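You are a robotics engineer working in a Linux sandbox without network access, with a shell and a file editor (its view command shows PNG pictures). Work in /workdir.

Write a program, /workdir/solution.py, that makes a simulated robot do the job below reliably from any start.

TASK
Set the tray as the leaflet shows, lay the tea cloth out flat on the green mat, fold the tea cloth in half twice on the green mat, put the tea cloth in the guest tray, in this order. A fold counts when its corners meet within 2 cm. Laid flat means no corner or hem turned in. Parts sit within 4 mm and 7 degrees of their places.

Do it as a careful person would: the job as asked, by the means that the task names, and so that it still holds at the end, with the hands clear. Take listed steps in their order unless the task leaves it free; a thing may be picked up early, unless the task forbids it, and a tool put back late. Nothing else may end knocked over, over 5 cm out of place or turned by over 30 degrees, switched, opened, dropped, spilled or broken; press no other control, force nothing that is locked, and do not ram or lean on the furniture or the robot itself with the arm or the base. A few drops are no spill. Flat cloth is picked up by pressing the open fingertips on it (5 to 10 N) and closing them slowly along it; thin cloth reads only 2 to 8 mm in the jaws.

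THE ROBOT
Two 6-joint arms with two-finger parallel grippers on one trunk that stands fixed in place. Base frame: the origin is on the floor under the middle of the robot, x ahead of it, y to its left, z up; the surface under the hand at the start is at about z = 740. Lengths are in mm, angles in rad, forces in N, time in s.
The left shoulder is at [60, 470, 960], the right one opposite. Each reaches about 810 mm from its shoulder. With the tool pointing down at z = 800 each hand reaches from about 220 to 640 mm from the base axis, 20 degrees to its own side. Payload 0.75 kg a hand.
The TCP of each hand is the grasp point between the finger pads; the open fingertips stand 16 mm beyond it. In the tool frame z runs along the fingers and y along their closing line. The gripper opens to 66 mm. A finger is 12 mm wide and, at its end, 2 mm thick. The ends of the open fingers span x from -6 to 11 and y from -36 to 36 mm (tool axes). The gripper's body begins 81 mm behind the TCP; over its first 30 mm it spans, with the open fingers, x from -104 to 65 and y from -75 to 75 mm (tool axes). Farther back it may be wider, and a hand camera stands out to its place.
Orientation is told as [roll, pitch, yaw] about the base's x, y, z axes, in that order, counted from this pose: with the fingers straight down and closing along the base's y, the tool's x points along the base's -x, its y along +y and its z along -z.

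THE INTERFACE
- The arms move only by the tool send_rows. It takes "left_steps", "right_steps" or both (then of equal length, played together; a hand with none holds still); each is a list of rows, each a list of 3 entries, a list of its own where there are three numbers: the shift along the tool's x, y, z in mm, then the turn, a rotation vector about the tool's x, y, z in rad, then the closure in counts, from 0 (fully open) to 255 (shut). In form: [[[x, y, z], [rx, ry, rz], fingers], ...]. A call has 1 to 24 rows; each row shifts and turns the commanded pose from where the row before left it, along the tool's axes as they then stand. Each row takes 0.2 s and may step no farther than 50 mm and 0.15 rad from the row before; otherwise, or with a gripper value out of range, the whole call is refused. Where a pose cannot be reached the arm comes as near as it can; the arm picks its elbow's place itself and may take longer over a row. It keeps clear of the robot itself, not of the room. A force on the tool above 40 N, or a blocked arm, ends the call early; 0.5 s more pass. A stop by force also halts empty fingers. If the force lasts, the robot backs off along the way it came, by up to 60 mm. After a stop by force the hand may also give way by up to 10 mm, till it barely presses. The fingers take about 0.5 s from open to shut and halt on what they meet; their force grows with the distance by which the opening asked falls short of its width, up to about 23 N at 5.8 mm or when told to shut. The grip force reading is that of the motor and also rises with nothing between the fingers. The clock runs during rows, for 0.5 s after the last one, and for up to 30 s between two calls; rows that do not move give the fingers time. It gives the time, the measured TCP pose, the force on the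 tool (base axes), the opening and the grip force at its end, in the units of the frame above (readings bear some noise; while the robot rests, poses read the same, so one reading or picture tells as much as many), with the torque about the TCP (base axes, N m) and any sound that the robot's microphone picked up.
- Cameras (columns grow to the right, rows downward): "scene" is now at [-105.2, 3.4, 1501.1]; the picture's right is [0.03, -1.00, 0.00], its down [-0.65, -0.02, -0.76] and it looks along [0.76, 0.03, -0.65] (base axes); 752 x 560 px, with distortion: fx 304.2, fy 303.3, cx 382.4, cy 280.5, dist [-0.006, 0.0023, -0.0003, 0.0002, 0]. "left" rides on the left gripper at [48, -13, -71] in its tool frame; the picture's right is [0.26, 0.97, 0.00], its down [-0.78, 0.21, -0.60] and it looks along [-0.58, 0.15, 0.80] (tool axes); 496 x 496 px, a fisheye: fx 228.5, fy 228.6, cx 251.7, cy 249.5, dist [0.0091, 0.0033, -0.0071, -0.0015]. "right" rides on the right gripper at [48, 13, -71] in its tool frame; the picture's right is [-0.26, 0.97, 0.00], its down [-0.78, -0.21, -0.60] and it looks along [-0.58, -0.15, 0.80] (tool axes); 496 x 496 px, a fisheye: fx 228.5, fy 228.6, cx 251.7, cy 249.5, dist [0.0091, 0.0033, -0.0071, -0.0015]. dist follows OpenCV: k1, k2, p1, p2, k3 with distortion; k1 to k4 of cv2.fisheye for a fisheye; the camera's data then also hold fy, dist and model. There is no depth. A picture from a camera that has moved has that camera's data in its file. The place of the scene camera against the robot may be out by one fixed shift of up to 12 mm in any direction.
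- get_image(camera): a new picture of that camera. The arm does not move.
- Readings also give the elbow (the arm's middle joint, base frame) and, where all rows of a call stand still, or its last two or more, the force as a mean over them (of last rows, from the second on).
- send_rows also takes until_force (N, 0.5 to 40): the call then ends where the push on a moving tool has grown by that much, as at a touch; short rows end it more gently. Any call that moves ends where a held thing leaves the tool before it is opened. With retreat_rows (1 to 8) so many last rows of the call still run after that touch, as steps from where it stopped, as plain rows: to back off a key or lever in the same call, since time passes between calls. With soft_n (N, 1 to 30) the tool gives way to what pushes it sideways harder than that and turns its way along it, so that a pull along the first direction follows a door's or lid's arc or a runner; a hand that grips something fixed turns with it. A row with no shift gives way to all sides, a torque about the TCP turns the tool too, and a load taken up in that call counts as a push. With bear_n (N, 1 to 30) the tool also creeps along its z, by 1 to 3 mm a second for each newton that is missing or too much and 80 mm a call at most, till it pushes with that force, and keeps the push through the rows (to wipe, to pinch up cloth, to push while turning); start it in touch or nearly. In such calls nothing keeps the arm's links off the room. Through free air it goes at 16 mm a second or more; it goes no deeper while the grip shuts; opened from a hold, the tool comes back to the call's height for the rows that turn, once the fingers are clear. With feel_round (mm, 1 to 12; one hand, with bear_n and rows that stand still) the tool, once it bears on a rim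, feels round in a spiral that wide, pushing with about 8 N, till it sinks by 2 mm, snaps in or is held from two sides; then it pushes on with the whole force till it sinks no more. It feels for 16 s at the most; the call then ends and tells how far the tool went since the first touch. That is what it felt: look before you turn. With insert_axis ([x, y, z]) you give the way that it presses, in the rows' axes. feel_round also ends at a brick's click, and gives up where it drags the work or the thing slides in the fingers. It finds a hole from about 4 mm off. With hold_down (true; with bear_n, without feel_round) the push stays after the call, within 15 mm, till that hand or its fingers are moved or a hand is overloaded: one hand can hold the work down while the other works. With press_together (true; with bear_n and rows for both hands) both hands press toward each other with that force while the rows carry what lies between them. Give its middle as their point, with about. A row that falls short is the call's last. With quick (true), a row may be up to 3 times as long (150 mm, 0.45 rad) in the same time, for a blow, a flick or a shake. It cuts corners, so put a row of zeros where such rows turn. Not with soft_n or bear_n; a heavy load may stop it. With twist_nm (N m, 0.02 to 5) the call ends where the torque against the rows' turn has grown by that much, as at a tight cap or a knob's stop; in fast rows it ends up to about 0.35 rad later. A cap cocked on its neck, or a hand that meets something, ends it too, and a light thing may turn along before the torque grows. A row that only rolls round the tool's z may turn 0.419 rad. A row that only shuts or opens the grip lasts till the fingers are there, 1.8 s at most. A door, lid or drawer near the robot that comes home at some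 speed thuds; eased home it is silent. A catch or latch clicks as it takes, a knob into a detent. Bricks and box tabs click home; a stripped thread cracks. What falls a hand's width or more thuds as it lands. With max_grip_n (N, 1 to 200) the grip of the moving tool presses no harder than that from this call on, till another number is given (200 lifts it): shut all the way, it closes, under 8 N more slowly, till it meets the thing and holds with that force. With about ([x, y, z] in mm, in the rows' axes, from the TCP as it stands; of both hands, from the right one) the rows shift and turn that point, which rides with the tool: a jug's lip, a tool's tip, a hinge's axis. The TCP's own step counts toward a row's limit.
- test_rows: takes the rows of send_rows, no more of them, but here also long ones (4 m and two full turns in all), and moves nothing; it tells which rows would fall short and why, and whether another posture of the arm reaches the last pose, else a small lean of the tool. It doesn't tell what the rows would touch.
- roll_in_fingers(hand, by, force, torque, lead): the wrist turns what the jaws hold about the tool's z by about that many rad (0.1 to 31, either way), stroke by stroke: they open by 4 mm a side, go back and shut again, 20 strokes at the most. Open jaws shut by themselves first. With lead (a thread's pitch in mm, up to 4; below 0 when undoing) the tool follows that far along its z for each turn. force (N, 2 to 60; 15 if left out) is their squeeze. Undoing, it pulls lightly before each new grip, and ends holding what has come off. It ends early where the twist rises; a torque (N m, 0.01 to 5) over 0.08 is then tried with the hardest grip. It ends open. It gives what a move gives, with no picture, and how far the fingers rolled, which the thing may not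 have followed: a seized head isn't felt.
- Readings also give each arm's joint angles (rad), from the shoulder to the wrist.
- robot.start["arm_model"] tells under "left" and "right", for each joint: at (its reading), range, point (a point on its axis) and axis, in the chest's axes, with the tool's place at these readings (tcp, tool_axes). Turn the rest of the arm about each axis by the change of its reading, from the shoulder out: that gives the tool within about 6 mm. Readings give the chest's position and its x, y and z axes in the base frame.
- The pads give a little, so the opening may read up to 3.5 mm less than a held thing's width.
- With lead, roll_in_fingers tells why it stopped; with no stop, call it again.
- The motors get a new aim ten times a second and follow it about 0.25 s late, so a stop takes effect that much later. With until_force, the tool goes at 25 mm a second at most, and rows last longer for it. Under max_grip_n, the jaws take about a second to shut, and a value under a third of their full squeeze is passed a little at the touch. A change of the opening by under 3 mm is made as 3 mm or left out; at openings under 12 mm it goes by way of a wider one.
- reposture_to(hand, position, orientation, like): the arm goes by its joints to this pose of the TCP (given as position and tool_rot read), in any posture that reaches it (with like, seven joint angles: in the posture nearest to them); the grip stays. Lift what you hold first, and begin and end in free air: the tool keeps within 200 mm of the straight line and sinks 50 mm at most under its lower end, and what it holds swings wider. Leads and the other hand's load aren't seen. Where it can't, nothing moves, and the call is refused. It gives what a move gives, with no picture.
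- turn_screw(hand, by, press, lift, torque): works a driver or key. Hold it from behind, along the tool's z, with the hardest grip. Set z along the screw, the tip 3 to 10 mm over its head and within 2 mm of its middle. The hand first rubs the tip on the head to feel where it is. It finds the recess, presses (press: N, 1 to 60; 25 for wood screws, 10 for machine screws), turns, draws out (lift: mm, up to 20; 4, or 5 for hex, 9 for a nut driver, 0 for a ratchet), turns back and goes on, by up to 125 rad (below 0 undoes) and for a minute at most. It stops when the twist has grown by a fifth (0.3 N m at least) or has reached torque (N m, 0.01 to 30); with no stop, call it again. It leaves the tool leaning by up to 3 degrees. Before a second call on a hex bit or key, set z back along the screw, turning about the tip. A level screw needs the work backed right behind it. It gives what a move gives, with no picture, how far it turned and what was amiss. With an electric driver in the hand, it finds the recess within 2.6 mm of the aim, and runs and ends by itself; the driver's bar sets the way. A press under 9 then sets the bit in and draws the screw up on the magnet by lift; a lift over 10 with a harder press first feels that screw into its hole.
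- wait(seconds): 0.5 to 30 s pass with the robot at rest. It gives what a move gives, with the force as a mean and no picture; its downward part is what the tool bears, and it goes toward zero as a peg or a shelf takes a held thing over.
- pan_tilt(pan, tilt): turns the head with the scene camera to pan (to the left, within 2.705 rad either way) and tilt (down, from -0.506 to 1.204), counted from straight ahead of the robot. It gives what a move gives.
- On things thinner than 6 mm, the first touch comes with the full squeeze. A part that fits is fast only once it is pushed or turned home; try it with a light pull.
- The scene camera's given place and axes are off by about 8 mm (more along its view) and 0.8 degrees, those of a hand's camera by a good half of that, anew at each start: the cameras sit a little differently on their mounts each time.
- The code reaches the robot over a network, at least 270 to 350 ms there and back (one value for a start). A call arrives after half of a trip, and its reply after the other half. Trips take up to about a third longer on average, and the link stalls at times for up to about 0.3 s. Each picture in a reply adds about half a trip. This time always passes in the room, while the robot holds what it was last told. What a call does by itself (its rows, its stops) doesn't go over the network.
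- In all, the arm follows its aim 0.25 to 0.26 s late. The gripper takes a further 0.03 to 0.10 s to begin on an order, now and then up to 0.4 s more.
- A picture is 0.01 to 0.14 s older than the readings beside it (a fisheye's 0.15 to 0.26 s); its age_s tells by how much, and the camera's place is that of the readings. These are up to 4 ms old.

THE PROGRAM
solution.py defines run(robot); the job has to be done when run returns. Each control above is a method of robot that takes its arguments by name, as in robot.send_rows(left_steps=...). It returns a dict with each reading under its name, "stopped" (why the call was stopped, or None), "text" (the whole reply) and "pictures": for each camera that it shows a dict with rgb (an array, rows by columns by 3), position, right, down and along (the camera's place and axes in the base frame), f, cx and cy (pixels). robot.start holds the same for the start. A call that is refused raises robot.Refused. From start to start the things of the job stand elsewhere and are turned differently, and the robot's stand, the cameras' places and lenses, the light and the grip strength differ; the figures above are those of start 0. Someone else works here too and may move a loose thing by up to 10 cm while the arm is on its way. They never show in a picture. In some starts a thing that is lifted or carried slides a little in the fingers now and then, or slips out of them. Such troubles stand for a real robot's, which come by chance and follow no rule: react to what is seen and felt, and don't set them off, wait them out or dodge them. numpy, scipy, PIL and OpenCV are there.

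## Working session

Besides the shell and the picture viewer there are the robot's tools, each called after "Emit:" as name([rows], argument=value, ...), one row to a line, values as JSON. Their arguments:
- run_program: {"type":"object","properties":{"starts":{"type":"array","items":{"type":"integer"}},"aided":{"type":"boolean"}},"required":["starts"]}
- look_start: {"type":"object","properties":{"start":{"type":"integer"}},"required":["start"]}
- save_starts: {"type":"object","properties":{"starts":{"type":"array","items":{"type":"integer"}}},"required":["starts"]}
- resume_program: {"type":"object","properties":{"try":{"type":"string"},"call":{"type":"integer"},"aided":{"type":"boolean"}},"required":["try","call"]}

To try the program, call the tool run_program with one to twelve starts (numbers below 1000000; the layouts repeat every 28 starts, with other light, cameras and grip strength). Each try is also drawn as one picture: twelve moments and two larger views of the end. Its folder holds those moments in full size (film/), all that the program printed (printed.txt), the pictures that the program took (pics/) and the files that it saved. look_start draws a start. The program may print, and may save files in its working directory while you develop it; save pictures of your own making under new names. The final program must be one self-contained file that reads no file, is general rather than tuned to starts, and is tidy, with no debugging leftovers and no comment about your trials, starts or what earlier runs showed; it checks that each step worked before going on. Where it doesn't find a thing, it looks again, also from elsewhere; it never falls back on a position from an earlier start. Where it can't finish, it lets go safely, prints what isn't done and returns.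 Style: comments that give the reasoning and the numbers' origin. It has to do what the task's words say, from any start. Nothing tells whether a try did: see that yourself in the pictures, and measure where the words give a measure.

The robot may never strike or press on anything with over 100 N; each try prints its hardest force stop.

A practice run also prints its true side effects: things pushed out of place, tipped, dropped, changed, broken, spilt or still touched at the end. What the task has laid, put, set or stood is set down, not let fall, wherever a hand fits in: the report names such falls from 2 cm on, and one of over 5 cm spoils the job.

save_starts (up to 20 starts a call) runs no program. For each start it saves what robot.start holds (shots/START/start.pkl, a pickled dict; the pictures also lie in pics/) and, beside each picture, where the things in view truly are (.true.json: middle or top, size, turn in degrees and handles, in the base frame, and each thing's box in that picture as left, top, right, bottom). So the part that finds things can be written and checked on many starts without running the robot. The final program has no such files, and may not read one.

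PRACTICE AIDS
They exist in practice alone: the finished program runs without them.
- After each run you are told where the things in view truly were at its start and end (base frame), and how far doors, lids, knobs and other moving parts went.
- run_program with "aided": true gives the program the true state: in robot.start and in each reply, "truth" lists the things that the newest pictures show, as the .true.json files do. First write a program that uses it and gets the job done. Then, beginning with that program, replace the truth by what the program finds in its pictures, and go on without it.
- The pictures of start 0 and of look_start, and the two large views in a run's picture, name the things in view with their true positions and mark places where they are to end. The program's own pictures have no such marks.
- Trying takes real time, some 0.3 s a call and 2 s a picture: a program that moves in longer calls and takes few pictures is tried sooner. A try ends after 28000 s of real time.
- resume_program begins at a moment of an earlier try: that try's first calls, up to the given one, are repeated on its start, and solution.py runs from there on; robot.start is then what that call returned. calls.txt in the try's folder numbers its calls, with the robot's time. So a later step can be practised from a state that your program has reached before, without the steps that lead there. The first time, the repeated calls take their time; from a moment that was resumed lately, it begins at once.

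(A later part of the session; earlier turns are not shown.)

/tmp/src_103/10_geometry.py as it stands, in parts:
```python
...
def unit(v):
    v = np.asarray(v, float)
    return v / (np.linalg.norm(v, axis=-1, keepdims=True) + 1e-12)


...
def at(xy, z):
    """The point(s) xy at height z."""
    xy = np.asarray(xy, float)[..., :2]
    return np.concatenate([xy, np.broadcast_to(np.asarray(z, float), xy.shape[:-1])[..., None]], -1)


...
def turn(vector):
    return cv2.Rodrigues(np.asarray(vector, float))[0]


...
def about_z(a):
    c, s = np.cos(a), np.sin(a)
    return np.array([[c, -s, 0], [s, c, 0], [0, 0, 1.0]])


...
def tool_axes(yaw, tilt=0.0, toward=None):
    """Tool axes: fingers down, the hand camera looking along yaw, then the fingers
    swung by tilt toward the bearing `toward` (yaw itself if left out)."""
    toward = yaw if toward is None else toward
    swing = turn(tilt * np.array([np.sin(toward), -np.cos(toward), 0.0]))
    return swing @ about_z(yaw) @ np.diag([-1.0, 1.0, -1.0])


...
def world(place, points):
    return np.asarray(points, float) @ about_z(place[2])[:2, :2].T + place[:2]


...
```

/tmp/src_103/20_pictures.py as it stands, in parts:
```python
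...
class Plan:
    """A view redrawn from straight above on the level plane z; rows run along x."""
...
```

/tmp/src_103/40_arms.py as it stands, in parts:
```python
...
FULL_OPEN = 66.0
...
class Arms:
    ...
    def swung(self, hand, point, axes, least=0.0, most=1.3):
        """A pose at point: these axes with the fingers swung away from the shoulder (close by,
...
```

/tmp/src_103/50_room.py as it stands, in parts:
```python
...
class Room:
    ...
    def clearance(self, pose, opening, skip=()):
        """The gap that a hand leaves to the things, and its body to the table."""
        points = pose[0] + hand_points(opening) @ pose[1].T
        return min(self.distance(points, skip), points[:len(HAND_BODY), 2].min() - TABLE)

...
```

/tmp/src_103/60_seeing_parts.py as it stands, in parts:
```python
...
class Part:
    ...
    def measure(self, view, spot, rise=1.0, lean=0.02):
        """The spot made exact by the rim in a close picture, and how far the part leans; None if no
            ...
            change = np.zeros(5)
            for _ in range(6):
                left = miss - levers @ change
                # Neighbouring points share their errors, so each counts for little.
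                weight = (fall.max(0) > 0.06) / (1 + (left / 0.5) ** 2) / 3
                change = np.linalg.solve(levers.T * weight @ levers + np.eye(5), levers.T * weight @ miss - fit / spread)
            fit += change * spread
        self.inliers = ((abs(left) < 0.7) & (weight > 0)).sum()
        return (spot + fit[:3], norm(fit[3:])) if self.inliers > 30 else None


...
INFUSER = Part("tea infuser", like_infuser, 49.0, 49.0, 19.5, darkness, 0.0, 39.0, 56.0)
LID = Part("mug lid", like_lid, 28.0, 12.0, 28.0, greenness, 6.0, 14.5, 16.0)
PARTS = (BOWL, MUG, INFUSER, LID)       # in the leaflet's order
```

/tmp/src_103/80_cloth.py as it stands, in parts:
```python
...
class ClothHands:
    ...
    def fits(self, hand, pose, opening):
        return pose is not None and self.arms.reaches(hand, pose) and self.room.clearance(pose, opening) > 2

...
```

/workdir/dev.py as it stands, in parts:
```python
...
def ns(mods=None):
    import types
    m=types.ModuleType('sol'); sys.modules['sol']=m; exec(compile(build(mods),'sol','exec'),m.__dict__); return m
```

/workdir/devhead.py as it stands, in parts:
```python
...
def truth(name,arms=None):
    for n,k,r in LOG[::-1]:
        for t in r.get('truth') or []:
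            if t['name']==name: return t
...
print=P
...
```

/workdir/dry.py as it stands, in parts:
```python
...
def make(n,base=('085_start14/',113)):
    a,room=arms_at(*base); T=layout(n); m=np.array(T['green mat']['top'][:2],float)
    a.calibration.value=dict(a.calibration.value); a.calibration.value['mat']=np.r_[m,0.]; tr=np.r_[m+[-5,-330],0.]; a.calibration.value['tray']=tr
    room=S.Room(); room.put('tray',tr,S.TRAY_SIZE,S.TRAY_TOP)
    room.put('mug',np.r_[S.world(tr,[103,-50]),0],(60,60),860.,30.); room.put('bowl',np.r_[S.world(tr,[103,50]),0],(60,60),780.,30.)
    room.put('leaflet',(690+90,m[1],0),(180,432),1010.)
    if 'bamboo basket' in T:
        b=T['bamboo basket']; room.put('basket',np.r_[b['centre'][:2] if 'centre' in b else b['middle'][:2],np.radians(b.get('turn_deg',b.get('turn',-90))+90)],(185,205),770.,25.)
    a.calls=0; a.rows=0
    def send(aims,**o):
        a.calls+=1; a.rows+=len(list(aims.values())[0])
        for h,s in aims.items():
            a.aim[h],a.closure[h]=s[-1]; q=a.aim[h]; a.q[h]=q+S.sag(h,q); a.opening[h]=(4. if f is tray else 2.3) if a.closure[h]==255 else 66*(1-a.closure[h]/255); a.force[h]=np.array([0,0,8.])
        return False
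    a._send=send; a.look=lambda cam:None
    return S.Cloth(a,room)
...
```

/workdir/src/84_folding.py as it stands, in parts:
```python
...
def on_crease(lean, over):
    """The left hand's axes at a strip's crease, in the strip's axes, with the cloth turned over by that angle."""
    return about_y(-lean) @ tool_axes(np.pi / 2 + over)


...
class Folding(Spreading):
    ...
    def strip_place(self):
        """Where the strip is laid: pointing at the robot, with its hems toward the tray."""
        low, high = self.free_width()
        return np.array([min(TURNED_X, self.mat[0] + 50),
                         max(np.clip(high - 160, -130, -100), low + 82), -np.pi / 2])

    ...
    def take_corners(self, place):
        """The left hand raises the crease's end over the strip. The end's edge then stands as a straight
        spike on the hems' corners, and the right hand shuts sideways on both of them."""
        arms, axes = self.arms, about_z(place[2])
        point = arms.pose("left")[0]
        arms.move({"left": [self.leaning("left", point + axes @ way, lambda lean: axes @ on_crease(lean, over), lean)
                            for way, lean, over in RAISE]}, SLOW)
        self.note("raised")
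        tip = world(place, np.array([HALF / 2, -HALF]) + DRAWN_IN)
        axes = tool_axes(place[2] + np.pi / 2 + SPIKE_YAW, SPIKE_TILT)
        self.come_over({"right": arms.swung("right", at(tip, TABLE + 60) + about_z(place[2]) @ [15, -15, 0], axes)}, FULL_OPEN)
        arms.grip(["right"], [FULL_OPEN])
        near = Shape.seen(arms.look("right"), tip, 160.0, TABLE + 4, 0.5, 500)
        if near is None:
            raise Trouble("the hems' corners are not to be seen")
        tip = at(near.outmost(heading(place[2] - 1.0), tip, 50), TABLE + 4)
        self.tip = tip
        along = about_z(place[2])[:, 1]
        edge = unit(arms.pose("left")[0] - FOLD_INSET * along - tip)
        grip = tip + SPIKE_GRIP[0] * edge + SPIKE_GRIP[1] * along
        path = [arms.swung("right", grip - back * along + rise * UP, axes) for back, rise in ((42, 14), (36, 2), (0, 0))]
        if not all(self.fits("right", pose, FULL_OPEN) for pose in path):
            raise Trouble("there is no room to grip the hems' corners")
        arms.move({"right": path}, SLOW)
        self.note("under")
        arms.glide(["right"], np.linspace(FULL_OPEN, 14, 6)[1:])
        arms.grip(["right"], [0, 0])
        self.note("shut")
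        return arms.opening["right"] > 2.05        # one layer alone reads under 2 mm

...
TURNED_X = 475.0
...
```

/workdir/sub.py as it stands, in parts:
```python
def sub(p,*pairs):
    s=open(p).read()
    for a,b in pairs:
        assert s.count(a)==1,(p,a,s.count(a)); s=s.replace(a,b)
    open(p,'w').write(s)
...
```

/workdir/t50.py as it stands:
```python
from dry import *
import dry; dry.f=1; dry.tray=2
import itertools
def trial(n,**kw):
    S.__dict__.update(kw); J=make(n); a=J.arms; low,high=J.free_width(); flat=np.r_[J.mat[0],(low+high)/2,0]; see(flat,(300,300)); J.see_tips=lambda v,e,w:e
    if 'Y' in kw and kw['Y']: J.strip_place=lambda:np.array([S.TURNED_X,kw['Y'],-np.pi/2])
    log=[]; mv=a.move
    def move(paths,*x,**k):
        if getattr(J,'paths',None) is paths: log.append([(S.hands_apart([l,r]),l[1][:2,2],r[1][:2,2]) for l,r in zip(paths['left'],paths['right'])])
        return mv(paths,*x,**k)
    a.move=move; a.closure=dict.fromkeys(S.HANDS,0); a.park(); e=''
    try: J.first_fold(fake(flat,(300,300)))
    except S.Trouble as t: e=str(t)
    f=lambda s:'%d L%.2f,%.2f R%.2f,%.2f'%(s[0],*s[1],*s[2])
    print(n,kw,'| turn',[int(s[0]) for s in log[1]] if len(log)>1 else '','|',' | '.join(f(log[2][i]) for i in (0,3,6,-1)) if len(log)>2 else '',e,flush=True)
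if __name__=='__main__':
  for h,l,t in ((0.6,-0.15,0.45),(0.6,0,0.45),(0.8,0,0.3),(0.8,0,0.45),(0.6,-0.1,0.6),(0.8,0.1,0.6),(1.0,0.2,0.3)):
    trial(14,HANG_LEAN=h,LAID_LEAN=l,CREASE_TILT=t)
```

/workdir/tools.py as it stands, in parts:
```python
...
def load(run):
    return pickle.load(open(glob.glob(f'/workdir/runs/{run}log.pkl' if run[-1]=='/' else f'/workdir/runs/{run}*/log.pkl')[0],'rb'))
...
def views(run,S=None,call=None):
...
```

```bash
cd /workdir && ls -d runs/08[0-9]_* runs/07[0-9]_* | tr '\n' ' '; echo; for d in $(grep -l "measure mug lid" runs/0[5-9]*/out.txt | tail -6); do echo $d; grep "measure mug lid\|measure tea inf\|DONE" $d | cut -c1-190 | tail -22; done
```

```text
runs/070_start22 runs/071_start22 runs/072_start22 runs/073_start22 runs/074_start22 runs/075_start22 runs/076_start22 runs/077_start22 runs/078_start22 runs/079_start22 runs/080_start22 runs/081_start22 runs/082_start22 runs/083_start1 runs/083_start14 runs/083_start16 runs/083_start17 runs/083_start18 runs/083_start2 runs/083_start21 runs/083_start22 runs/083_start24 runs/083_start26 runs/083_start8 runs/083_start9 runs/084_start1 runs/084_start14 runs/084_start17 runs/084_start18 runs/084_start21 runs/084_start28 runs/084_start31 runs/084_start38 runs/084_start39 runs/084_start43 runs/084_start51 runs/084_start9 runs/085_start14 runs/085_start16 runs/085_start17 runs/085_start18 runs/085_start2 runs/085_start21 runs/085_start26 runs/085_start28 runs/085_start31 runs/085_start38 runs/085_start8 runs/085_start9 runs/086_start14 runs/087_start14 runs/088_start14 runs/089_start14 
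runs/085_start28/out.txt
[171] measure tea infuser (1.0, 0.02) true [742.9 344.3 740. ] tilt 0 guess [0.3 1.7 0. ] seen (array([-0.3, -0.1, -0.9]), 1) 60
[178] measure tea infuser (6.0, 0.02) true [742.9 345.3 740. ] tilt 0 guess [-0.3 -0.8 -0.9] seen (array([ 1.6, -0.3, -2.2]), 0) 54
[185] measure tea infuser (6.0, 0.02) true [403.6 -36.7 752. ] tilt 1 guess [-0.2  0.1  0.8] seen (array([-0.8,  0.1,  0.1]), 1) 72
[198] measure tea infuser (1.0, 0.02) true [407.6 -42.7 740. ] tilt 0 guess [ 0.4 -0.4  0. ] seen (array([ 0.6,  0.6, -0.4]), 0) 72
[206] measure tea infuser (6.0, 0.02) true [406.6 -41.7 740. ] tilt 0 guess [ 1.7 -0.2 -0.4] seen (array([ 0.7,  0.2, -0.4]), 0) 70
[213] measure tea infuser (6.0, 0.02) true [ 549.8 -348.6  833.5] tilt 1 guess [ 2.4 -0.2 -0.1] seen (array([ 0.8,  0.2, -0.2]), 0) 72
[225] measure tea infuser (6.0, 0.2) true [ 548.8 -348.6  780. ] tilt 0 guess [ 1.3 -0.4  0. ] seen (array([ 0.6,  0.2, -0. ]), 0) 72
[230] measure mug lid (1.0, 0.02) true [628.9 350.9 740. ] tilt 0 guess [-2.9 -0.9  0. ] seen None 27
[238] measure mug lid (6.0, 0.02) true [629.9 351.9 740. ] tilt 0 guess [-0.7 -0.7  0. ] seen (array([ 1.5, -0.4, -5.5]), 0) 50
[245] measure mug lid (6.0, 0.02) true [402.6 -43.7 745. ] tilt 1 guess [ 0.2 -0.1 12.3] seen None 12
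[258] measure mug lid (1.0, 0.02) true [401.6 -42.7 740. ] tilt 0 guess [-2.2 -0.4  0. ] seen (array([-0.6,  0.6, -0.3]), 0) 53
[267] measure mug lid (6.0, 0.02) true [400.6 -41.7 740. ] tilt 0 guess [ 1.  -0.5 -0.2] seen (array([ 0.5,  0.9, -2.3]), 0) 47
[274] measure mug lid (6.0, 0.02) true [ 547.8 -348.6  841. ] tilt 0 guess [ 0.8 -0.7  0. ] seen (array([ 1.1,  0.6, -4.4]), 0) 45
[285] measure mug lid (6.0, 0.2) true [ 548.8 -346.6  822. ] tilt 0 guess [ 0.1 -1.7  1. ] seen (array([ 0.5, -0.1, -2.5]), 4) 72
[287] DONE 444.40 {'drip bowl': ([0.2, 0.8, 0.0], 0), 'tea mug': ([-1.8, 0.8, 0.0], 0), 'tea infuser': ([-1.4, 1.1, 0.0], 0), 'mug lid': ([-0.1, 1.7, -1.0], 0)}
runs/085_start31/out.txt
[154] measure tea infuser (1.0, 0.02) true [544.4 140.5 740. ] tilt 0 guess [-0.4 -0.5  0. ] seen (array([ 0.2,  0.4, -0.7]), 1) 56
[161] measure tea infuser (6.0, 0.02) true [544.4 140.5 740. ] tilt 0 guess [ 0.   0.1 -0.7] seen (array([ 1.1, -0.9, -2. ]), 0) 50
[167] measure tea infuser (6.0, 0.02) true [401.9 -45.1 759. ] tilt 1 guess [ 0.2  1.1 -0.3] seen (array([-0.2,  1.3, -0.6]), 0) 70
[180] measure tea infuser (1.0, 0.02) true [401.9 -43.1 740. ] tilt 0 guess [ 2.1 -0.1  0. ] seen (array([ 0.9,  0.2, -0.5]), 0) 72
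[191] measure tea infuser (6.0, 0.02) true [402.9 -43.1 740.5] tilt 1 guess [ 0.4 -0.1 -1.1] seen (array([ 1.2, -0.3, -0.7]), 0) 72
[198] measure tea infuser (6.0, 0.02) true [ 550.5 -455.6  829.5] tilt 2 guess [-0.8  0.3 -0.4] seen (array([ 0.3, -1.3,  0.1]), 0) 68
[209] measure tea infuser (6.0, 0.2) true [ 555.6 -451.6  780. ] tilt 0 guess [-1.2 -2.   0. ] seen (array([ 0.2, -0.7,  0.4]), 1) 62
[214] measure mug lid (1.0, 0.02) true [625.8 259.2 740. ] tilt 0 guess [-4.2 -0.4  0. ] seen None 24
[225] measure mug lid (6.0, 0.02) true [625.8 259.2 740. ] tilt 1 guess [ 0.3  0.5 -0. ] seen (array([ 2. ,  0.3, -5.8]), 0) 54
[231] measure mug lid (6.0, 0.02) true [400.9 -38.1 754.5] tilt 1 guess [ 0.5 -0.2  1.4] seen None 28
[244] measure mug lid (1.0, 0.02) true [399.9 -42.1 740. ] tilt 0 guess [-1.1 -0.7  0. ] seen (array([ 0.5, -0.3, -0.3]), 0) 51
[255] measure mug lid (6.0, 0.02) true [401.9 -41.1 740. ] tilt 0 guess [-1.5 -1.1 -0.4] seen (array([ 0.5,  0. , -2.4]), 0) 42
[262] measure mug lid (6.0, 0.02) true [ 555.6 -450.6  839.5] tilt 1 guess [-2.1  0.1  0.1] seen (array([ 2.1, -1.3, -4.7]), 0) 41
[292] measure mug lid (6.0, 0.2) true [ 557.6 -450.6  822. ] tilt 0 guess [-1.8 -1.   1. ] seen (array([-3.6, -1.5, -0.7]), 7) 58
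[294] DONE 443.10 {'drip bowl': ([0.1, 0.7, 0.0], 0), 'tea mug': ([-1.3, 1.7, 0.0], 0), 'tea infuser': ([2.0, 3.1, 0.0], 0), 'mug lid': ([1.8, 1.0, -1.0], 0)}
runs/085_start38/out.txt
[300] measure tea infuser (1.0, 0.02) true [596.  361.2 740. ] tilt 0 guess [-1.1  0.8  0. ] seen (array([-0.8,  0.2, -0.6]), 0) 72
[309] measure tea infuser (6.0, 0.02) true [595.  362.2 740. ] tilt 0 guess [ 0.1 -0.3 -0.6] seen (array([ 1.5,  0.6, -2.2]), 0) 58
[316] measure tea infuser (6.0, 0.02) true [406.4 -39.6 756.5] tilt 1 guess [-0.3  0.   0.4] seen (array([-0.4,  0.3, -0.3]), 0) 71
[329] measure tea infuser (1.0, 0.02) true [402.4 -42.6 740. ] tilt 0 guess [ 1.6 -0.6  0. ] seen (array([ 0.8,  0.3, -0.5]), 0) 72
[340] measure tea infuser (6.0, 0.02) true [402.4 -42.6 740. ] tilt 0 guess [ 0.3  0.7 -0.5] seen (array([0.5, 0.1, 0.1]), 0) 72
[346] measure tea infuser (6.0, 0.02) true [ 551.4 -346.6  833.5] tilt 1 guess [ 0.8  0.3 -0.2] seen (array([ 0.3, -0. ,  0.4]), 0) 72
[358] measure tea infuser (6.0, 0.2) true [ 556.3 -349.6  780. ] tilt 0 guess [0.7 0.2 0. ] seen (array([ 1. ,  0.6, -0.4]), 1) 72
[363] measure mug lid (1.0, 0.02) true [759.2 396.1 740. ] tilt 0 guess [-6.6 -1.4  0. ] seen (array([ 0.3,  0.6, -1. ]), 1) 45
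[374] measure mug lid (6.0, 0.02) true [759.2 396.1 740.5] tilt 1 guess [ 0.3  0.4 -1.4] seen (array([ 5.2, -0.7, -2.8]), 0) 32
[381] measure mug lid (6.0, 0.02) true [401.4 -41.6 752.5] tilt 1 guess [-0.   1.  -0.2] seen None 18
[394] measure mug lid (1.0, 0.02) true [401.4 -41.6 740. ] tilt 0 guess [-2.1 -1.2  0. ] seen (array([-0.1, -0.7, -0.1]), 0) 64
[405] measure mug lid (6.0, 0.02) true [402.4 -42.6 740. ] tilt 0 guess [-0.7  0.1 -0.1] seen (array([ 0.1,  0.4, -1.4]), 0) 48
[411] measure mug lid (6.0, 0.02) true [ 555.3 -351.6  844. ] tilt 1 guess [ 0.1 -0.  -0.4] seen (array([ 1.6,  0.2, -4.2]), 0) 52
[420] measure mug lid (6.0, 0.2) true [ 555.3 -350.6  822. ] tilt 0 guess [1.2 0.7 1. ] seen (array([ 1.1,  0.6, -2.8]), 3) 72
[422] DONE 620.30 {'drip bowl': ([0.4, 0.5, 0.0], 0), 'tea mug': ([0.3, 0.5, 0.0], 0), 'tea infuser': ([-0.9, 0.1, 0.0], 0), 'mug lid': ([-1.2, -0.7, -1.0], 0)}
```

```bash
cd /workdir && python3 - <<'E' 2>&1 | grep -v "^{"
from t50 import *
J=make(2); a=J.arms
for X in (475,465,455,445):
  for Y in (-38,-100,-130):
    place=np.array([X,Y,-np.pi/2]); tip=S.at(S.world(place,np.array([75,-150])+[-20,-10]),744.); along=np.array([1.,0,0]); L=S.at(S.world(place,[-59+47,-133+25]),849.)
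    edge=S.unit(L-17*along-tip); grip=tip+19*edge+20*along; o=[]
    for yaw in (.25,.45,.65,.85):
      for tilt in (.7,):
        axes=S.tool_axes(yaw,tilt); path=[a.swung('right',grip-b*along+r*S.UP,axes) for b,r in ((42,14),(36,2),(0,0))]
        o.append((yaw,[None if p is None else (round(float(np.arccos(-p[1][2,2])),2),int(J.room.clearance(p,66.))) for p in path]))
    print(X,Y,o)
for X in (475,465,455,445):
  print(X,[ (Y,a.swung('right',np.array([X+133,Y+59,749.]),S.about_z(-np.pi/2)@S.turn([.45,0,0])@S.on_crease(-.2,np.pi)) is not None) for Y in (-38,-48,-58,-68,-78,-88)])
E
```

```text
475 -38 [(0.25, [(0.58, 0), (0.62, 4), (0.7, 16)]), (0.45, [(0.63, 1), (0.67, 4), (0.7, 16)]), (0.65, [(0.7, 7), (0.7, 5), (0.7, 16)]), (0.85, [(0.73, 6), (0.41, 23), (0.4, 24)])]
475 -100 [(0.25, [(0.57, 1), (0.61, 5), (0.7, 0)]), (0.45, [(0.62, 1), (0.67, 2), (0.7, 0)]), (0.65, [(0.7, 7), (0.7, 2), (0.7, 0)]), (0.85, [(0.34, 16), (0.31, 4), (0.31, 2)])]
475 -130 [(0.25, [(0.59, 0), (0.63, 2), (0.7, 0)]), (0.45, [(0.62, 1), (0.67, 1), (0.7, 0)]), (0.65, [(0.67, 8), (0.64, 1), (0.64, 0)]), (0.85, [(0.28, 15), (0.28, 3), (0.31, 1)])]
465 -38 [(0.25, [(0.53, 4), (0.55, -1), (0.7, 15)]), (0.45, [(0.54, 4), (0.6, -1), (0.7, 15)]), (0.65, [(0.67, -1), (0.7, -2), (0.7, 16)]), (0.85, [(0.73, -1), (0.7, -1), (0.4, 24)])]
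465 -100 [(0.25, [(0.52, 4), (0.55, -1), (0.7, 0)]), (0.45, [(0.55, 3), (0.6, -1), (0.7, 0)]), (0.65, [(0.67, -1), (0.7, -2), (0.7, 0)]), (0.85, [(0.31, 17), (0.31, 5), (0.31, 2)])]
465 -130 [(0.25, [(0.53, 4), (0.57, -1), (0.7, 0)]), (0.45, [(0.54, 4), (0.59, 0), (0.7, 0)]), (0.65, [(0.67, -1), (0.64, 1), (0.64, 0)]), (0.85, [(0.28, 15), (0.25, 3), (0.28, 1)])]
455 -38 [(0.25, [(0.49, -2), (0.52, -5), (0.7, 15)]), (0.45, [(0.48, -2), (0.52, -5), (0.7, 15)]), (0.65, [(0.56, 0), (0.62, -3), (0.7, 15)]), (0.85, [(0.7, -4), (0.7, -4), (0.4, 25)])]
455 -100 [(0.25, [(0.48, -2), (0.51, -4), (0.7, 0)]), (0.45, [(0.48, -2), (0.53, -6), (0.7, 0)]), (0.65, [(0.48, 4), (0.62, -3), (0.7, 0)]), (0.85, [(0.32, 10), (0.32, 5), (0.31, 2)])]
455 -130 [(0.25, [(0.47, -1), (0.5, -3), (0.7, 0)]), (0.45, [(0.48, -1), (0.52, -5), (0.7, 0)]), (0.65, [(0.59, 0), (0.61, -3), (0.64, 0)]), (0.85, [(0.28, 13), (0.25, 3), (0.28, 2)])]
445 -38 [(0.25, [(0.49, -3), (0.49, -5), (0.66, 8)]), (0.45, [(0.42, -1), (0.45, -4), (0.7, 7)]), (0.65, [(0.47, -5), (0.51, -4), (0.7, 11)]), (0.85, [(0.44, 0), (0.7, -14), (0.41, 25)])]
445 -100 [(0.25, [(0.46, -1), (0.47, -4), (0.65, 1)]), (0.45, [(0.41, 0), (0.44, -4), (0.7, 0)]), (0.65, [(0.48, -5), (0.53, -6), (0.7, 0)]), (0.85, [(0.64, -10), (0.32, 5), (0.31, 2)])]
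445 -130 [(0.25, [(0.45, -1), (0.46, -4), (0.65, 1)]), (0.45, [(0.42, 0), (0.45, -4), (0.7, 0)]), (0.65, [(0.42, -1), (0.39, 3), (0.64, 0)]), (0.85, [(0.29, 6), (0.25, 5), (0.28, 1)])]
475 [(-38, False), (-48, False), (-58, False), (-68, False), (-78, True), (-88, True)]
465 [(-38, False), (-48, False), (-58, False), (-68, True), (-78, True), (-88, True)]
455 [(-38, False), (-48, False), (-58, True), (-68, True), (-78, True), (-88, True)]
445 [(-38, False), (-48, True), (-58, True), (-68, True), (-78, True), (-88, True)]
```

```bash
cd /workdir && python3 - <<'E'
from sub import *
sub('src/84_folding.py',
('''min(TURNED_X, self.mat[0] + 50),
                         max(np.clip(high - 160, -130, -100), low + 82), -np.pi / 2])''','''min(TURNED_X, self.mat[0] + 40),
                         max(np.clip(high - 160, -130, -100), min(low + 82, -60)), -np.pi / 2])'''),
('''        if not all(self.fits("right", pose, FULL_OPEN) for pose in path):''','''        if not all(pose and self.room.clearance(pose, FULL_OPEN, ["deck", "tray"]) > 2 for pose in path):'''))
E
python3 dry.py '(2,23,15,25,6,7,14)' 2>&1 | grep -v "left'" | cut -c1-260
cat > t51.py <<'E'
import sys; from tools import *
import dev, cv2
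S=dev.ns(); np.set_printoptions(precision=1,suppress=True,linewidth=200)
src=open('src/60_seeing_parts.py').read().replace('if self.inliers > 30 else None',''); exec(src,S.__dict__)
byname={p.name:p for p in S.PARTS}; ims=[]
for run in sys.argv[1:]:
    run+='/'; V,c,_=views(run,S); L=load(run); m=[w.truth['green mat']['top'] for w in V.values() if 'green mat' in w.truth][0]
    for i,v in V.items():
        if 'guess' not in L[i][1] or L[i][1]['survey']!='mug lid': continue
        part=byname[L[i][1]['survey']]; t=v.truth[part.name]; C=np.array(t['centre'],float); C[:2]=S.world(c.value['mat'],C[:2]-m[:2]); C[2]-=part.height/2
        r=part.measure(v,L[i][1]['guess'],*L[i][1]['mode']); print(run,i,v.name,L[i][1]['mode'],C,t['tilt'],r[0]-C,'%.0f'%np.degrees(r[1]),part.inliers)
        if L[i][1]['mode'][0]==1 and v.name=='left' or L[i][1]['mode'][1]>.1:
            p=S.Plan(v,C[:2],(120,120),C[2]+12,0.4); ims.append(np.uint8(np.clip(p.image,0,255)))
while len(ims)%5: ims.append(ims[0]*0)
cv2.imwrite('v/a.png',np.vstack([np.hstack(ims[i:i+5]) for i in range(0,len(ims),5)])[...,::-1])
E
python3 t51.py 085_start28 085_start31 085_start38 $(grep -l "measure mug lid" runs/084*/out.txt | cut -d/ -f2)
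```

```text
2 [415.  80.] 310 -60.0 [[[-0.0, -0.66], [-0.41, 0.22]], [[-0.02, 0.66]]]
23 [ 415. -170.] 346 -130.0 [("the left hand can't reach where the cloth has to go", ['f2:37', 'second_fold:2292', 'page:2274', 'leaning:2214']), [[-0.01, 0.66]]]
15 [ 415. -120.] 400 -100.0 [[[-0.0, -0.66], [-0.59, 0.32]], [[-0.01, 0.66]]]
25 [ 415. -120.] 374 -106.0 [[[-0.0, -0.24], [-0.59, 0.32]], [[-0.01, 0.66]]]
6 [465.  30.] 338 -88.0 [[[-0.0, -0.66], [-0.57, 0.34]], [[-0.01, 0.66]]]
7 [515. -70.] 400 -100.0 [[[-0.01, -0.66], [-0.48, 0.4]], [[-0.01, 0.66]]]
14 [465. -70.] 400 -100.0 [[[-0.0, -0.66], [-0.59, 0.32]], [[-0.01, 0.66]]]
085_start28/ 230 left (1.0, 0.02) [628.9 350.9 740. ] 0 [-1.5 -1.7 -0.7] 1 27
085_start28/ 238 left (6.0, 0.02) [629.9 351.9 740. ] 0 [ 1.5 -0.4 -5.5] 0 50
085_start28/ 245 left (6.0, 0.02) [402.6 -43.7 745. ] 1 [-2.5  9.  10.6] 0 12
085_start28/ 258 right (1.0, 0.02) [401.6 -42.7 740. ] 0 [-0.6  0.6 -0.3] 0 53
085_start28/ 267 right (6.0, 0.02) [400.6 -41.7 740. ] 0 [ 0.5  0.9 -2.3] 0 47
085_start28/ 274 right (6.0, 0.02) [ 547.8 -348.6  841. ] 0 [ 1.1  0.6 -4.4] 0 45
085_start28/ 285 right (6.0, 0.2) [ 548.8 -346.6  822. ] 0 [ 0.5 -0.1 -2.5] 4 72
085_start31/ 214 left (1.0, 0.02) [625.8 259.2 740. ] 0 [-2.6 -1.1 -0.7] 1 24
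085_start31/ 225 left (6.0, 0.02) [625.8 259.2 740. ] 1 [ 2.   0.3 -5.8] 0 54
085_start31/ 231 left (6.0, 0.02) [400.9 -38.1 755. ] 1 [ 0.5 -0.8 -2.7] 0 28
085_start31/ 244 right (1.0, 0.02) [399.9 -42.1 740. ] 0 [ 0.5 -0.3 -0.3] 0 51
085_start31/ 255 right (6.0, 0.02) [401.9 -41.1 740. ] 0 [ 0.5  0.  -2.4] 0 42
085_start31/ 262 right (6.0, 0.02) [ 555.6 -450.6  839. ] 1 [ 2.1 -1.3 -4.2] 0 41
085_start31/ 292 right (6.0, 0.2) [ 557.6 -450.6  822. ] 0 [-3.6 -1.5 -0.7] 7 58
085_start38/ 363 left (1.0, 0.02) [759.2 396.1 740. ] 0 [ 0.3  0.6 -1. ] 1 45
085_start38/ 374 left (6.0, 0.02) [759.2 396.1 740. ] 1 [ 5.2 -0.7 -2.3] 0 32
085_start38/ 381 left (6.0, 0.02) [401.4 -41.6 753. ] 1 [ 3.2  0.3 -2.8] 0 18
085_start38/ 394 right (1.0, 0.02) [401.4 -41.6 740. ] 0 [-0.1 -0.7 -0.1] 0 64
085_start38/ 405 right (6.0, 0.02) [402.4 -42.6 740. ] 0 [ 0.1  0.4 -1.4] 0 48
085_start38/ 411 right (6.0, 0.02) [ 555.3 -351.6  844. ] 1 [ 1.6  0.2 -4.2] 0 52
085_start38/ 420 right (6.0, 0.2) [ 555.3 -350.6  822. ] 0 [ 1.1  0.6 -2.8] 3 72
```

View /workdir/v/a.png

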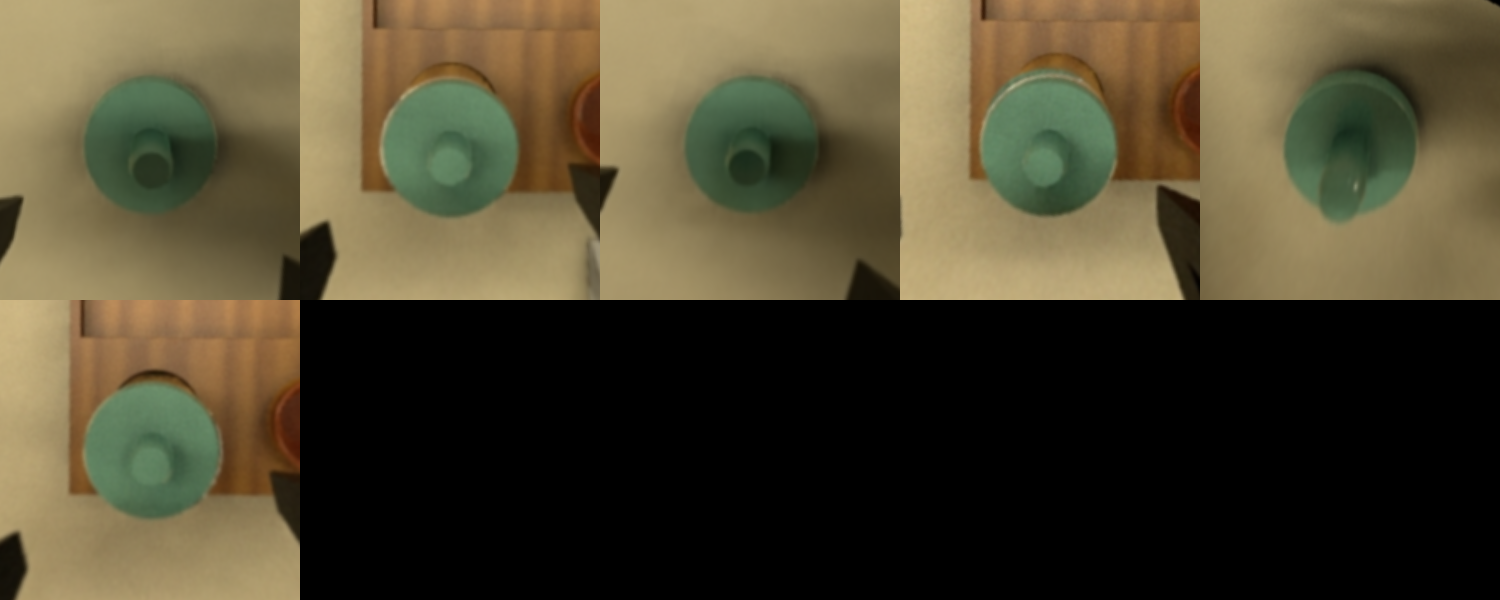

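```bash
cd /workdir && sed -i "s/^byname=/import os; exec(os.environ.get('X',''),S.__dict__)\nbyname=/" t51.py && for x in "LID.radius=27;LID.wall=6" "LID.radius=26.8;LID.wall=3" "LID.radius=26.4;LID.wall=6"; do echo $x; X="$x" python3 t51.py 085_start28 085_start31 085_start38 | cut -d' ' -f2- ; done
```

```text
LID.radius=27;LID.wall=6
230 left (1.0, 0.02) [628.9 350.9 740. ] 0 [-0.9 -0.1 -1. ] 1 72
238 left (6.0, 0.02) [629.9 351.9 740. ] 0 [-0.7 -0.5 -2.6] 0 50
245 left (6.0, 0.02) [402.6 -43.7 745. ] 1 [-2.8  7.3  9.1] 0 14
258 right (1.0, 0.02) [401.6 -42.7 740. ] 0 [-1.5  0.2  0.6] 0 37
267 right (6.0, 0.02) [400.6 -41.7 740. ] 0 [-0.9 -0.1  1. ] 0 47
274 right (6.0, 0.02) [ 547.8 -348.6  841. ] 0 [-0.6  0.7 -1. ] 0 45
285 right (6.0, 0.2) [ 548.8 -346.6  822. ] 0 [-1.1  0.   2.2] 4 72
214 left (1.0, 0.02) [625.8 259.2 740. ] 0 [-1.3  0.1 -1.1] 1 66
225 left (6.0, 0.02) [625.8 259.2 740. ] 1 [ 0.   0.7 -2.6] 0 55
231 left (6.0, 0.02) [400.9 -38.1 755. ] 1 [-0.9  0.6  0.2] 0 28
244 right (1.0, 0.02) [399.9 -42.1 740. ] 0 [-0.3 -0.8  0.6] 0 42
255 right (6.0, 0.02) [401.9 -41.1 740. ] 0 [-1.  -1.   0.7] 0 43
262 right (6.0, 0.02) [ 555.6 -450.6  839. ] 1 [ 0.3 -0.9 -1.2] 0 40
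292 right (6.0, 0.2) [ 557.6 -450.6  822. ] 0 [-5.1 -1.1  3.3] 8 57
363 left (1.0, 0.02) [759.2 396.1 740. ] 0 [-0.9  0.2 -0.5] 0 56
374 left (6.0, 0.02) [759.2 396.1 740. ] 1 [ 2.3 -0.3 -1.2] 0 32
381 left (6.0, 0.02) [401.4 -41.6 753. ] 1 [ 0.   0.9 -1.5] 0 16
394 right (1.0, 0.02) [401.4 -41.6 740. ] 0 [-0.5 -1.4  0.9] 0 38
405 right (6.0, 0.02) [402.4 -42.6 740. ] 0 [-1.1 -0.4  1.5] 0 52
411 right (6.0, 0.02) [ 555.3 -351.6  844. ] 1 [ 0.2  0.3 -1.2] 0 56
420 right (6.0, 0.2) [ 555.3 -350.6  822. ] 0 [-0.2  0.7  1.5] 3 72
LID.radius=26.8;LID.wall=3
230 left (1.0, 0.02) [628.9 350.9 740. ] 0 [-1.7 -0.2 -0.5] 0 72
238 left (6.0, 0.02) [629.9 351.9 740. ] 0 [-2.3 -0.6 -1.3] 1 49
245 left (6.0, 0.02) [402.6 -43.7 745. ] 1 [-2.6  4.8  4.6] 0 32
258 right (1.0, 0.02) [401.6 -42.7 740. ] 0 [-2.2 -0.   0.5] 0 29
267 right (6.0, 0.02) [400.6 -41.7 740. ] 0 [-1.6 -0.6  1.9] 0 47
274 right (6.0, 0.02) [ 547.8 -348.6  841. ] 0 [-1.1  0.8 -0.2] 0 47
285 right (6.0, 0.2) [ 548.8 -346.6  822. ] 0 [-1.7  0.1  3. ] 2 72
214 left (1.0, 0.02) [625.8 259.2 740. ] 0 [-1.9  0.2 -0.6] 0 72
225 left (6.0, 0.02) [625.8 259.2 740. ] 1 [-1.2  1.  -1.5] 0 54
231 left (6.0, 0.02) [400.9 -38.1 755. ] 1 [-1.7  1.6  1.5] 0 29
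244 right (1.0, 0.02) [399.9 -42.1 740. ] 0 [-1.  -0.8  0.7] 0 36
255 right (6.0, 0.02) [401.9 -41.1 740. ] 0 [-1.8 -1.5  1.2] 0 41
262 right (6.0, 0.02) [ 555.6 -450.6  839. ] 1 [-0.8 -0.5  0.1] 0 45
292 right (6.0, 0.2) [ 557.6 -450.6  822. ] 0 [-2.1 -0.4  2.4] 3 66
363 left (1.0, 0.02) [759.2 396.1 740. ] 0 [-3.   0.5  0.3] 1 55
374 left (6.0, 0.02) [759.2 396.1 740. ] 1 [-2.4  0.9 -0.3] 1 32
381 left (6.0, 0.02) [401.4 -41.6 753. ] 1 [-11.9 -13.8  -2.9] 0 10
394 right (1.0, 0.02) [401.4 -41.6 740. ] 0 [-1.  -1.7  0.8] 0 33
405 right (6.0, 0.02) [402.4 -42.6 740. ] 0 [-1.6 -0.7  2.1] 0 52
411 right (6.0, 0.02) [ 555.3 -351.6  844. ] 1 [-0.2  0.3 -0.4] 0 55
420 right (6.0, 0.2) [ 555.3 -350.6  822. ] 0 [-0.6  0.7  2.3] 2 72
LID.radius=26.4;LID.wall=6
230 left (1.0, 0.02) [628.9 350.9 740. ] 0 [-1.5 -0.2 -0.1] 0 72
238 left (6.0, 0.02) [629.9 351.9 740. ] 0 [-2.  -0.5 -0.9] 0 51
245 left (6.0, 0.02) [402.6 -43.7 745. ] 1 [-3.1  5.2  5.6] 0 24
258 right (1.0, 0.02) [401.6 -42.7 740. ] 0 [-2.3  1.   0.4] 0 32
267 right (6.0, 0.02) [400.6 -41.7 740. ] 0 [-1.8 -0.7  3. ] 0 48
274 right (6.0, 0.02) [ 547.8 -348.6  841. ] 0 [-1.6  0.8  1.1] 0 45
285 right (6.0, 0.2) [ 548.8 -346.6  822. ] 0 [-2.1  0.1  5. ] 3 72
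214 left (1.0, 0.02) [625.8 259.2 740. ] 0 [-1.8  0.2 -0.2] 0 72
225 left (6.0, 0.02) [625.8 259.2 740. ] 1 [-1.2  0.9 -0.7] 0 55
231 left (6.0, 0.02) [400.9 -38.1 755. ] 1 [-1.6  0.4  1. ] 0 30
244 right (1.0, 0.02) [399.9 -42.1 740. ] 0 [-1.2  0.   0.5] 0 36
255 right (6.0, 0.02) [401.9 -41.1 740. ] 0 [-1.8 -1.6  2.3] 0 42
262 right (6.0, 0.02) [ 555.6 -450.6  839. ] 1 [-0.7 -0.7  0.6] 0 42
292 right (6.0, 0.2) [ 557.6 -450.6  822. ] 0 [-4.6 -0.7  4.6] 5 48
363 left (1.0, 0.02) [759.2 396.1 740. ] 0 [-1.7  0.2  0.1] 1 65
374 left (6.0, 0.02) [759.2 396.1 740. ] 1 [ 0.9 -0.1 -0.5] 1 36
381 left (6.0, 0.02) [401.4 -41.6 753. ] 1 [-1.3  1.1 -1.1] 0 18
394 right (1.0, 0.02) [401.4 -41.6 740. ] 0 [-0.3 -2.4  0.5] 0 26
405 right (6.0, 0.02) [402.4 -42.6 740. ] 0 [-1.8 -0.8  3.2] 0 52
411 right (6.0, 0.02) [ 555.3 -351.6  844. ] 1 [-0.7  0.4  0.7] 0 56
420 right (6.0, 0.2) [ 555.3 -350.6  822. ] 0 [-1.   0.7  4.1] 2 72
```

```bash
cd /workdir && sed -i 's/LID = Part("mug lid", like_lid, 28.0, 12.0, 28.0, greenness, 6.0/LID = Part("mug lid", like_lid, 28.0, 12.0, 27.3, greenness, 6.0/' src/60_seeing_parts.py && sed -i "s/r=part.measure(v,L\[i\]\[1\]\['guess'\],\*L\[i\]\[1\]\['mode'\])/r=part.measure(v,L[i][1]['guess'],*S.__dict__.get('MODE',L[i][1]['mode']))/" t51.py && python3 t51.py 085_start28 085_start31 085_start38 | cut -d' ' -f2- | grep -v "(6.0, 0.02)"; for m in "1,.02" "3,.05" "6,.03"; do echo $m; X="MODE=($m)" python3 t51.py 085_start28 085_start31 085_start38 | cut -d' ' -f2- | grep "0.2)"; done; grep -h "(6.0, 0.2)" runs/08[45]*/out.txt | cut -c1-170 | grep -v lid; grep -h "^\[.*> \|Trying\|trying" runs/085_start38/out.txt | cut -c1-120 | tr '\n' ';'
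```

```text
230 left (1.0, 0.02) [628.9 350.9 740. ] 0 [-1.   0.5 -1. ] 1 44
258 right (1.0, 0.02) [401.6 -42.7 740. ] 0 [-1.2  0.3  0.4] 0 49
285 right (6.0, 0.2) [ 548.8 -346.6  822. ] 0 [-0.6 -0.   0.8] 4 72
214 left (1.0, 0.02) [625.8 259.2 740. ] 0 [-0.8  0.  -0.9] 1 33
244 right (1.0, 0.02) [399.9 -42.1 740. ] 0 [-0.  -0.7  0.3] 0 49
292 right (6.0, 0.2) [ 557.6 -450.6  822. ] 0 [-4.6 -1.2  2.1] 7 58
363 left (1.0, 0.02) [759.2 396.1 740. ] 0 [-0.5  0.2 -0.7] 0 54
394 right (1.0, 0.02) [401.4 -41.6 740. ] 0 [-0.5 -1.1  0.8] 0 54
420 right (6.0, 0.2) [ 555.3 -350.6  822. ] 0 [0.2 0.7 0.2] 3 72
1,.02
285 right (6.0, 0.2) [ 548.8 -346.6  822. ] 0 [-0.9 -0.   0.5] 0 69
292 right (6.0, 0.2) [ 557.6 -450.6  822. ] 0 [-2.4 -0.7  0.9] 0 53
420 right (6.0, 0.2) [ 555.3 -350.6  822. ] 0 [-0.1  0.8  0.4] 0 72
3,.05
285 right (6.0, 0.2) [ 548.8 -346.6  822. ] 0 [-0.6 -0.   0. ] 2 72
292 right (6.0, 0.2) [ 557.6 -450.6  822. ] 0 [-2.2 -0.8  0.7] 1 54
420 right (6.0, 0.2) [ 555.3 -350.6  822. ] 0 [ 0.1  0.7 -0.2] 1 72
6,.03
285 right (6.0, 0.2) [ 548.8 -346.6  822. ] 0 [-0.5 -0.1 -0.5] 1 72
292 right (6.0, 0.2) [ 557.6 -450.6  822. ] 0 [-0.9 -0.9 -1. ] 1 66
420 right (6.0, 0.2) [ 555.3 -350.6  822. ] 0 [ 0.2  0.7 -0.6] 0 72
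[101] measure drip bowl (6.0, 0.2) true [ 552.3 -251.6  746. ] tilt 0 guess [ 0.5 -0.1  0. ] seen (array([ 0.1,  0.5, -0.8]), 1) 72
[166] measure tea mug (6.0, 0.2) true [ 549.8 -348.6  746. ] tilt 0 guess [ 1.4 -0.7  0. ] seen (array([ 1. , -0.1, -1.7]), 2) 72
[225] measure tea infuser (6.0, 0.2) true [ 548.8 -348.6  780. ] tilt 0 guess [ 1.3 -0.4  0. ] seen (array([ 0.6,  0.2, -0. ]), 0) 72
[85] measure drip bowl (6.0, 0.2) true [ 557.9 -356.6  746. ] tilt 0 guess [ 0.6 -0.2  0. ] seen (array([ 0.4, -0.8, -0.1]), 2) 71
[149] measure tea mug (6.0, 0.2) true [ 554.6 -453.6  746. ] tilt 0 guess [ 2.3 -0.6  0. ] seen (array([ 1. , -0.6, -1.4]), 1) 72
[209] measure tea infuser (6.0, 0.2) true [ 555.6 -451.6  780. ] tilt 0 guess [-1.2 -2.   0. ] seen (array([ 0.2, -0.7,  0.4]), 1) 62
[235] measure drip bowl (6.0, 0.2) true [ 557.  -252.6  746. ] tilt 0 guess [ 0.6 -0.1  0. ] seen (array([ 0.6,  0.1, -0. ]), 1) 72
[295] measure tea mug (6.0, 0.2) true [ 557.3 -349.6  746. ] tilt 0 guess [-0.2 -0.4  0. ] seen (array([ 1.1,  0.7, -0.9]), 4) 72
[358] measure tea infuser (6.0, 0.2) true [ 556.3 -349.6  780. ] tilt 0 guess [0.7 0.2 0. ] seen (array([ 1. ,  0.6, -0.4]), 1) 72
[30] > relay t 47 left drip bowl;[30] > take t 47 left drip bowl;[41] > carry t 64 left drip bowl;[57] > seat t 91 drip bowl;[60] > take t 98 right drip bowl;[69] > carry t 112 right drip bowl;[194] > recover t 263 the drip bowl would not go into its place;[194] trying again: the drip bowl would not go into its place;[201] > seat t 281 drip bowl;[204] > take t 288 right drip bowl;[216] > carry t 305 right drip bowl;[237] > relay t 334 left tea mug;[237] > take t 334 left tea mug;[249] > carry t 353 left tea mug;[264] > seat t 376 tea mug;[267] > take t 383 right tea mug;[276] > carry t 397 right tea mug;[297]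 > relay t 427 left tea infuser;[297] > take t 427 left tea infuser;[307] > carry t 442 left tea infuser;[323] > seat t 469 tea infuser;[326] > take t 475 right tea infuser;[338] > carry t 491 right tea infuser;[360] > relay t 523 left mug lid;[360] > take t 523 left mug lid;[372] > carry t 541 left mug lid;[388] > seat t 570 mug lid;[391] > take t 576 right mug lid;[403] > carry t 593 right mug lid;
```

```bash
cd /workdir && sed -n 1,24p runs/085_start38/out.txt | cut -c1-200; python3 - <<'E'
from tools import *
L=load('085_start38/')
for i in range(76,100):
    n,k,r=L[i]; t=[x for x in r.get('truth') or [] if x['name']=='drip bowl']
    print(i,n,r.get('right_position'),r.get('right_contact_force'),r.get('right_grip_width'),t and (t[0]['centre'],t[0]['tilt']))
E
```

```text
[28] layout 10 t 40.00
[30] survey {'drip bowl': ([0.0, 1.0, 0.0], 0), 'tea mug': ([0.0, -0.0, 0.0], 0), 'tea infuser': ([-1.0, 1.0, 0.0], 0), 'mug lid': ([-7.0, -1.0, 0.0], 0)}
[30] SNAP
[30] > relay t 47 left drip bowl
[30] > take t 47 left drip bowl
[33] measure drip bowl (1.0, 0.02) true [517.7 464.7 740. ] tilt 0 guess [0.3 1.3 0. ] seen (array([-1.4, -0.6,  0.1]), 0) 50
[41] grip left 54.90 tilt 0.17 in hand [ 3.2  0.3 15. ] part [517.7 464.7 740. ] 0
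[41] > carry t 64 left drip bowl
[43] measure drip bowl (6.0, 0.02) true [517.7 464.7 740. ] tilt 0 guess [-1.5 -0.2  0.1] seen (array([-1.8, -1.8,  1.6]), 0) 54
[45] grip left 54.90 tilt 0.15 in hand [ 2.8  0.1 16. ] part [514.7 464.7 746. ] 1
[48] grip left 54.90 tilt 0.18 in hand [ 3.1 -0.3 16.2] part [403.4 -39.6 751. ] 0
[50] measure drip bowl (6.0, 0.02) true [403.4 -39.6 750.5] tilt 0 guess [-0.5  1.4  1.3] seen (array([ 0. ,  0.8, -0.6]), 0) 62
[52] release left F [-3.5  5.2  0.5] off [ 1.4 -1.6  0. ] 1 771.00
[57] survey {'drip bowl': ([0.0, 0.0, 0.0], 0), 'tea mug': ([0.0, -0.0, 0.0], 0), 'tea infuser': ([-1.0, 0.0, 0.0], 0), 'mug lid': ([-7.0, -1.0, 0.0], 0)}
[57] SNAP
[57] > seat t 91 drip bowl
[60] > take t 98 right drip bowl
[63] measure drip bowl (1.0, 0.02) true [400.4 -41.6 740. ] tilt 0 guess [0.1 0.1 0. ] seen (array([ 0.5,  0.2, -0.2]), 0) 66
[69] grip right 54.20 tilt 0.00 in hand [ 1.  -0.4 13.5] part [402.4 -41.6 740. ] 0
[69] > carry t 112 right drip bowl
[71] measure drip bowl (6.0, 0.02) true [402.4 -41.6 740. ] tilt 0 guess [-0.7 -0.3 -0.3] seen (array([ 0. , -0.4,  0.4]), 0) 68
[73] grip right 54.20 tilt 0.01 in hand [ 0.8 -0.7 13.8] part [401.3 -44.6 743. ] 1
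[75] grip right 54.20 tilt 0.03 in hand [ 2.1 -0.8 14.5] part [ 558.  -250.6  775. ] 1
[77] measure drip bowl (6.0, 0.02) true [ 559.  -250.6  776. ] tilt 1 guess [-0.9  0.9 -0.2] seen (array([-1.7,  1.3,  3.7]), 0) 47
76 send_rows [568.8, -244.4, 805.8] [-3.4, -1.5, 1.3] 54.2 ([565.0, -248.0, 791.0], 1)
77 get_image None None None ([565.0, -248.0, 791.0], 1)
78 send_rows [568.6, -246.7, 784.9] [-5.9, -1.6, 5.2] 54.2 ([564.0, -250.0, 771.0], 1)
79 send_rows [568.3, -246.8, 785.0] [-2.1, -0.9, 4.1] 54.2 ([564.0, -250.0, 771.0], 1)
80 send_rows [564.8, -249.3, 782.5] [-2.6, -0.2, 0.5] 54.2 ([560.0, -253.0, 768.0], 0)
81 send_rows [565.3, -249.3, 782.1] [-0.8, -0.6, 0.6] 54.2 ([561.0, -253.0, 768.0], 0)
82 send_rows [566.3, -248.5, 781.9] [-1.0, -0.6, 2.4] 54.2 ([562.0, -252.0, 768.0], 0)
83 send_rows [564.6, -248.4, 777.4] [-5.4, -1.9, 12.4] 54.2 ([560.0, -252.0, 764.0], 10)
84 get_image None None None ([560.0, -252.0, 764.0], 10)
85 send_rows [566.3, -247.3, 784.8] [-1.1, -0.8, -0.9] 54.2 ([562.0, -251.0, 771.0], 9)
86 send_rows [568.2, -246.9, 783.0] [-1.4, -0.4, 9.9] 54.2 ([564.0, -250.0, 769.0], 11)
87 send_rows [568.2, -246.9, 783.0] [0.6, -0.3, 6.6] 54.2 ([564.0, -250.0, 769.0], 11)
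88 send_rows [567.2, -247.7, 782.3] [-4.4, -1.1, 6.0] 54.2 ([563.0, -251.0, 769.0], 11)
89 send_rows [567.1, -248.0, 782.2] [-3.1, -1.0, 3.9] 54.2 ([563.0, -251.0, 768.0], 11)
90 send_rows [567.1, -248.1, 781.6] [-4.1, -2.1, 10.6] 54.2 ([563.0, -251.0, 768.0], 11)
91 send_rows [569.5, -246.7, 779.2] [-7.1, -3.9, 10.9] 54.2 ([566.0, -250.0, 766.0], 19)
92 get_image None None None ([566.0, -250.0, 766.0], 19)
93 send_rows [564.7, -248.5, 780.5] [5.8, 1.6, -2.4] 53.9 ([561.0, -252.0, 767.0], 18)
94 send_rows [566.0, -247.4, 780.6] [1.5, -0.1, -2.0] 53.9 ([562.0, -250.0, 767.0], 19)
95 send_rows [568.7, -246.1, 781.0] [4.9, 1.9, -1.2] 53.9 ([565.0, -249.0, 767.0], 20)
96 send_rows [567.3, -246.4, 780.0] [4.8, 1.3, -1.1] 53.9 ([564.0, -250.0, 766.0], 20)
97 send_rows [568.3, -246.2, 779.5] [-4.4, -1.7, 5.2] 53.9 ([565.0, -249.0, 766.0], 19)
98 get_image None None None ([565.0, -249.0, 766.0], 19)
99 send_rows [565.8, -247.6, 784.9] [4.6, 2.3, -1.4] 53.9 ([562.0, -250.0, 771.0], 19)
```

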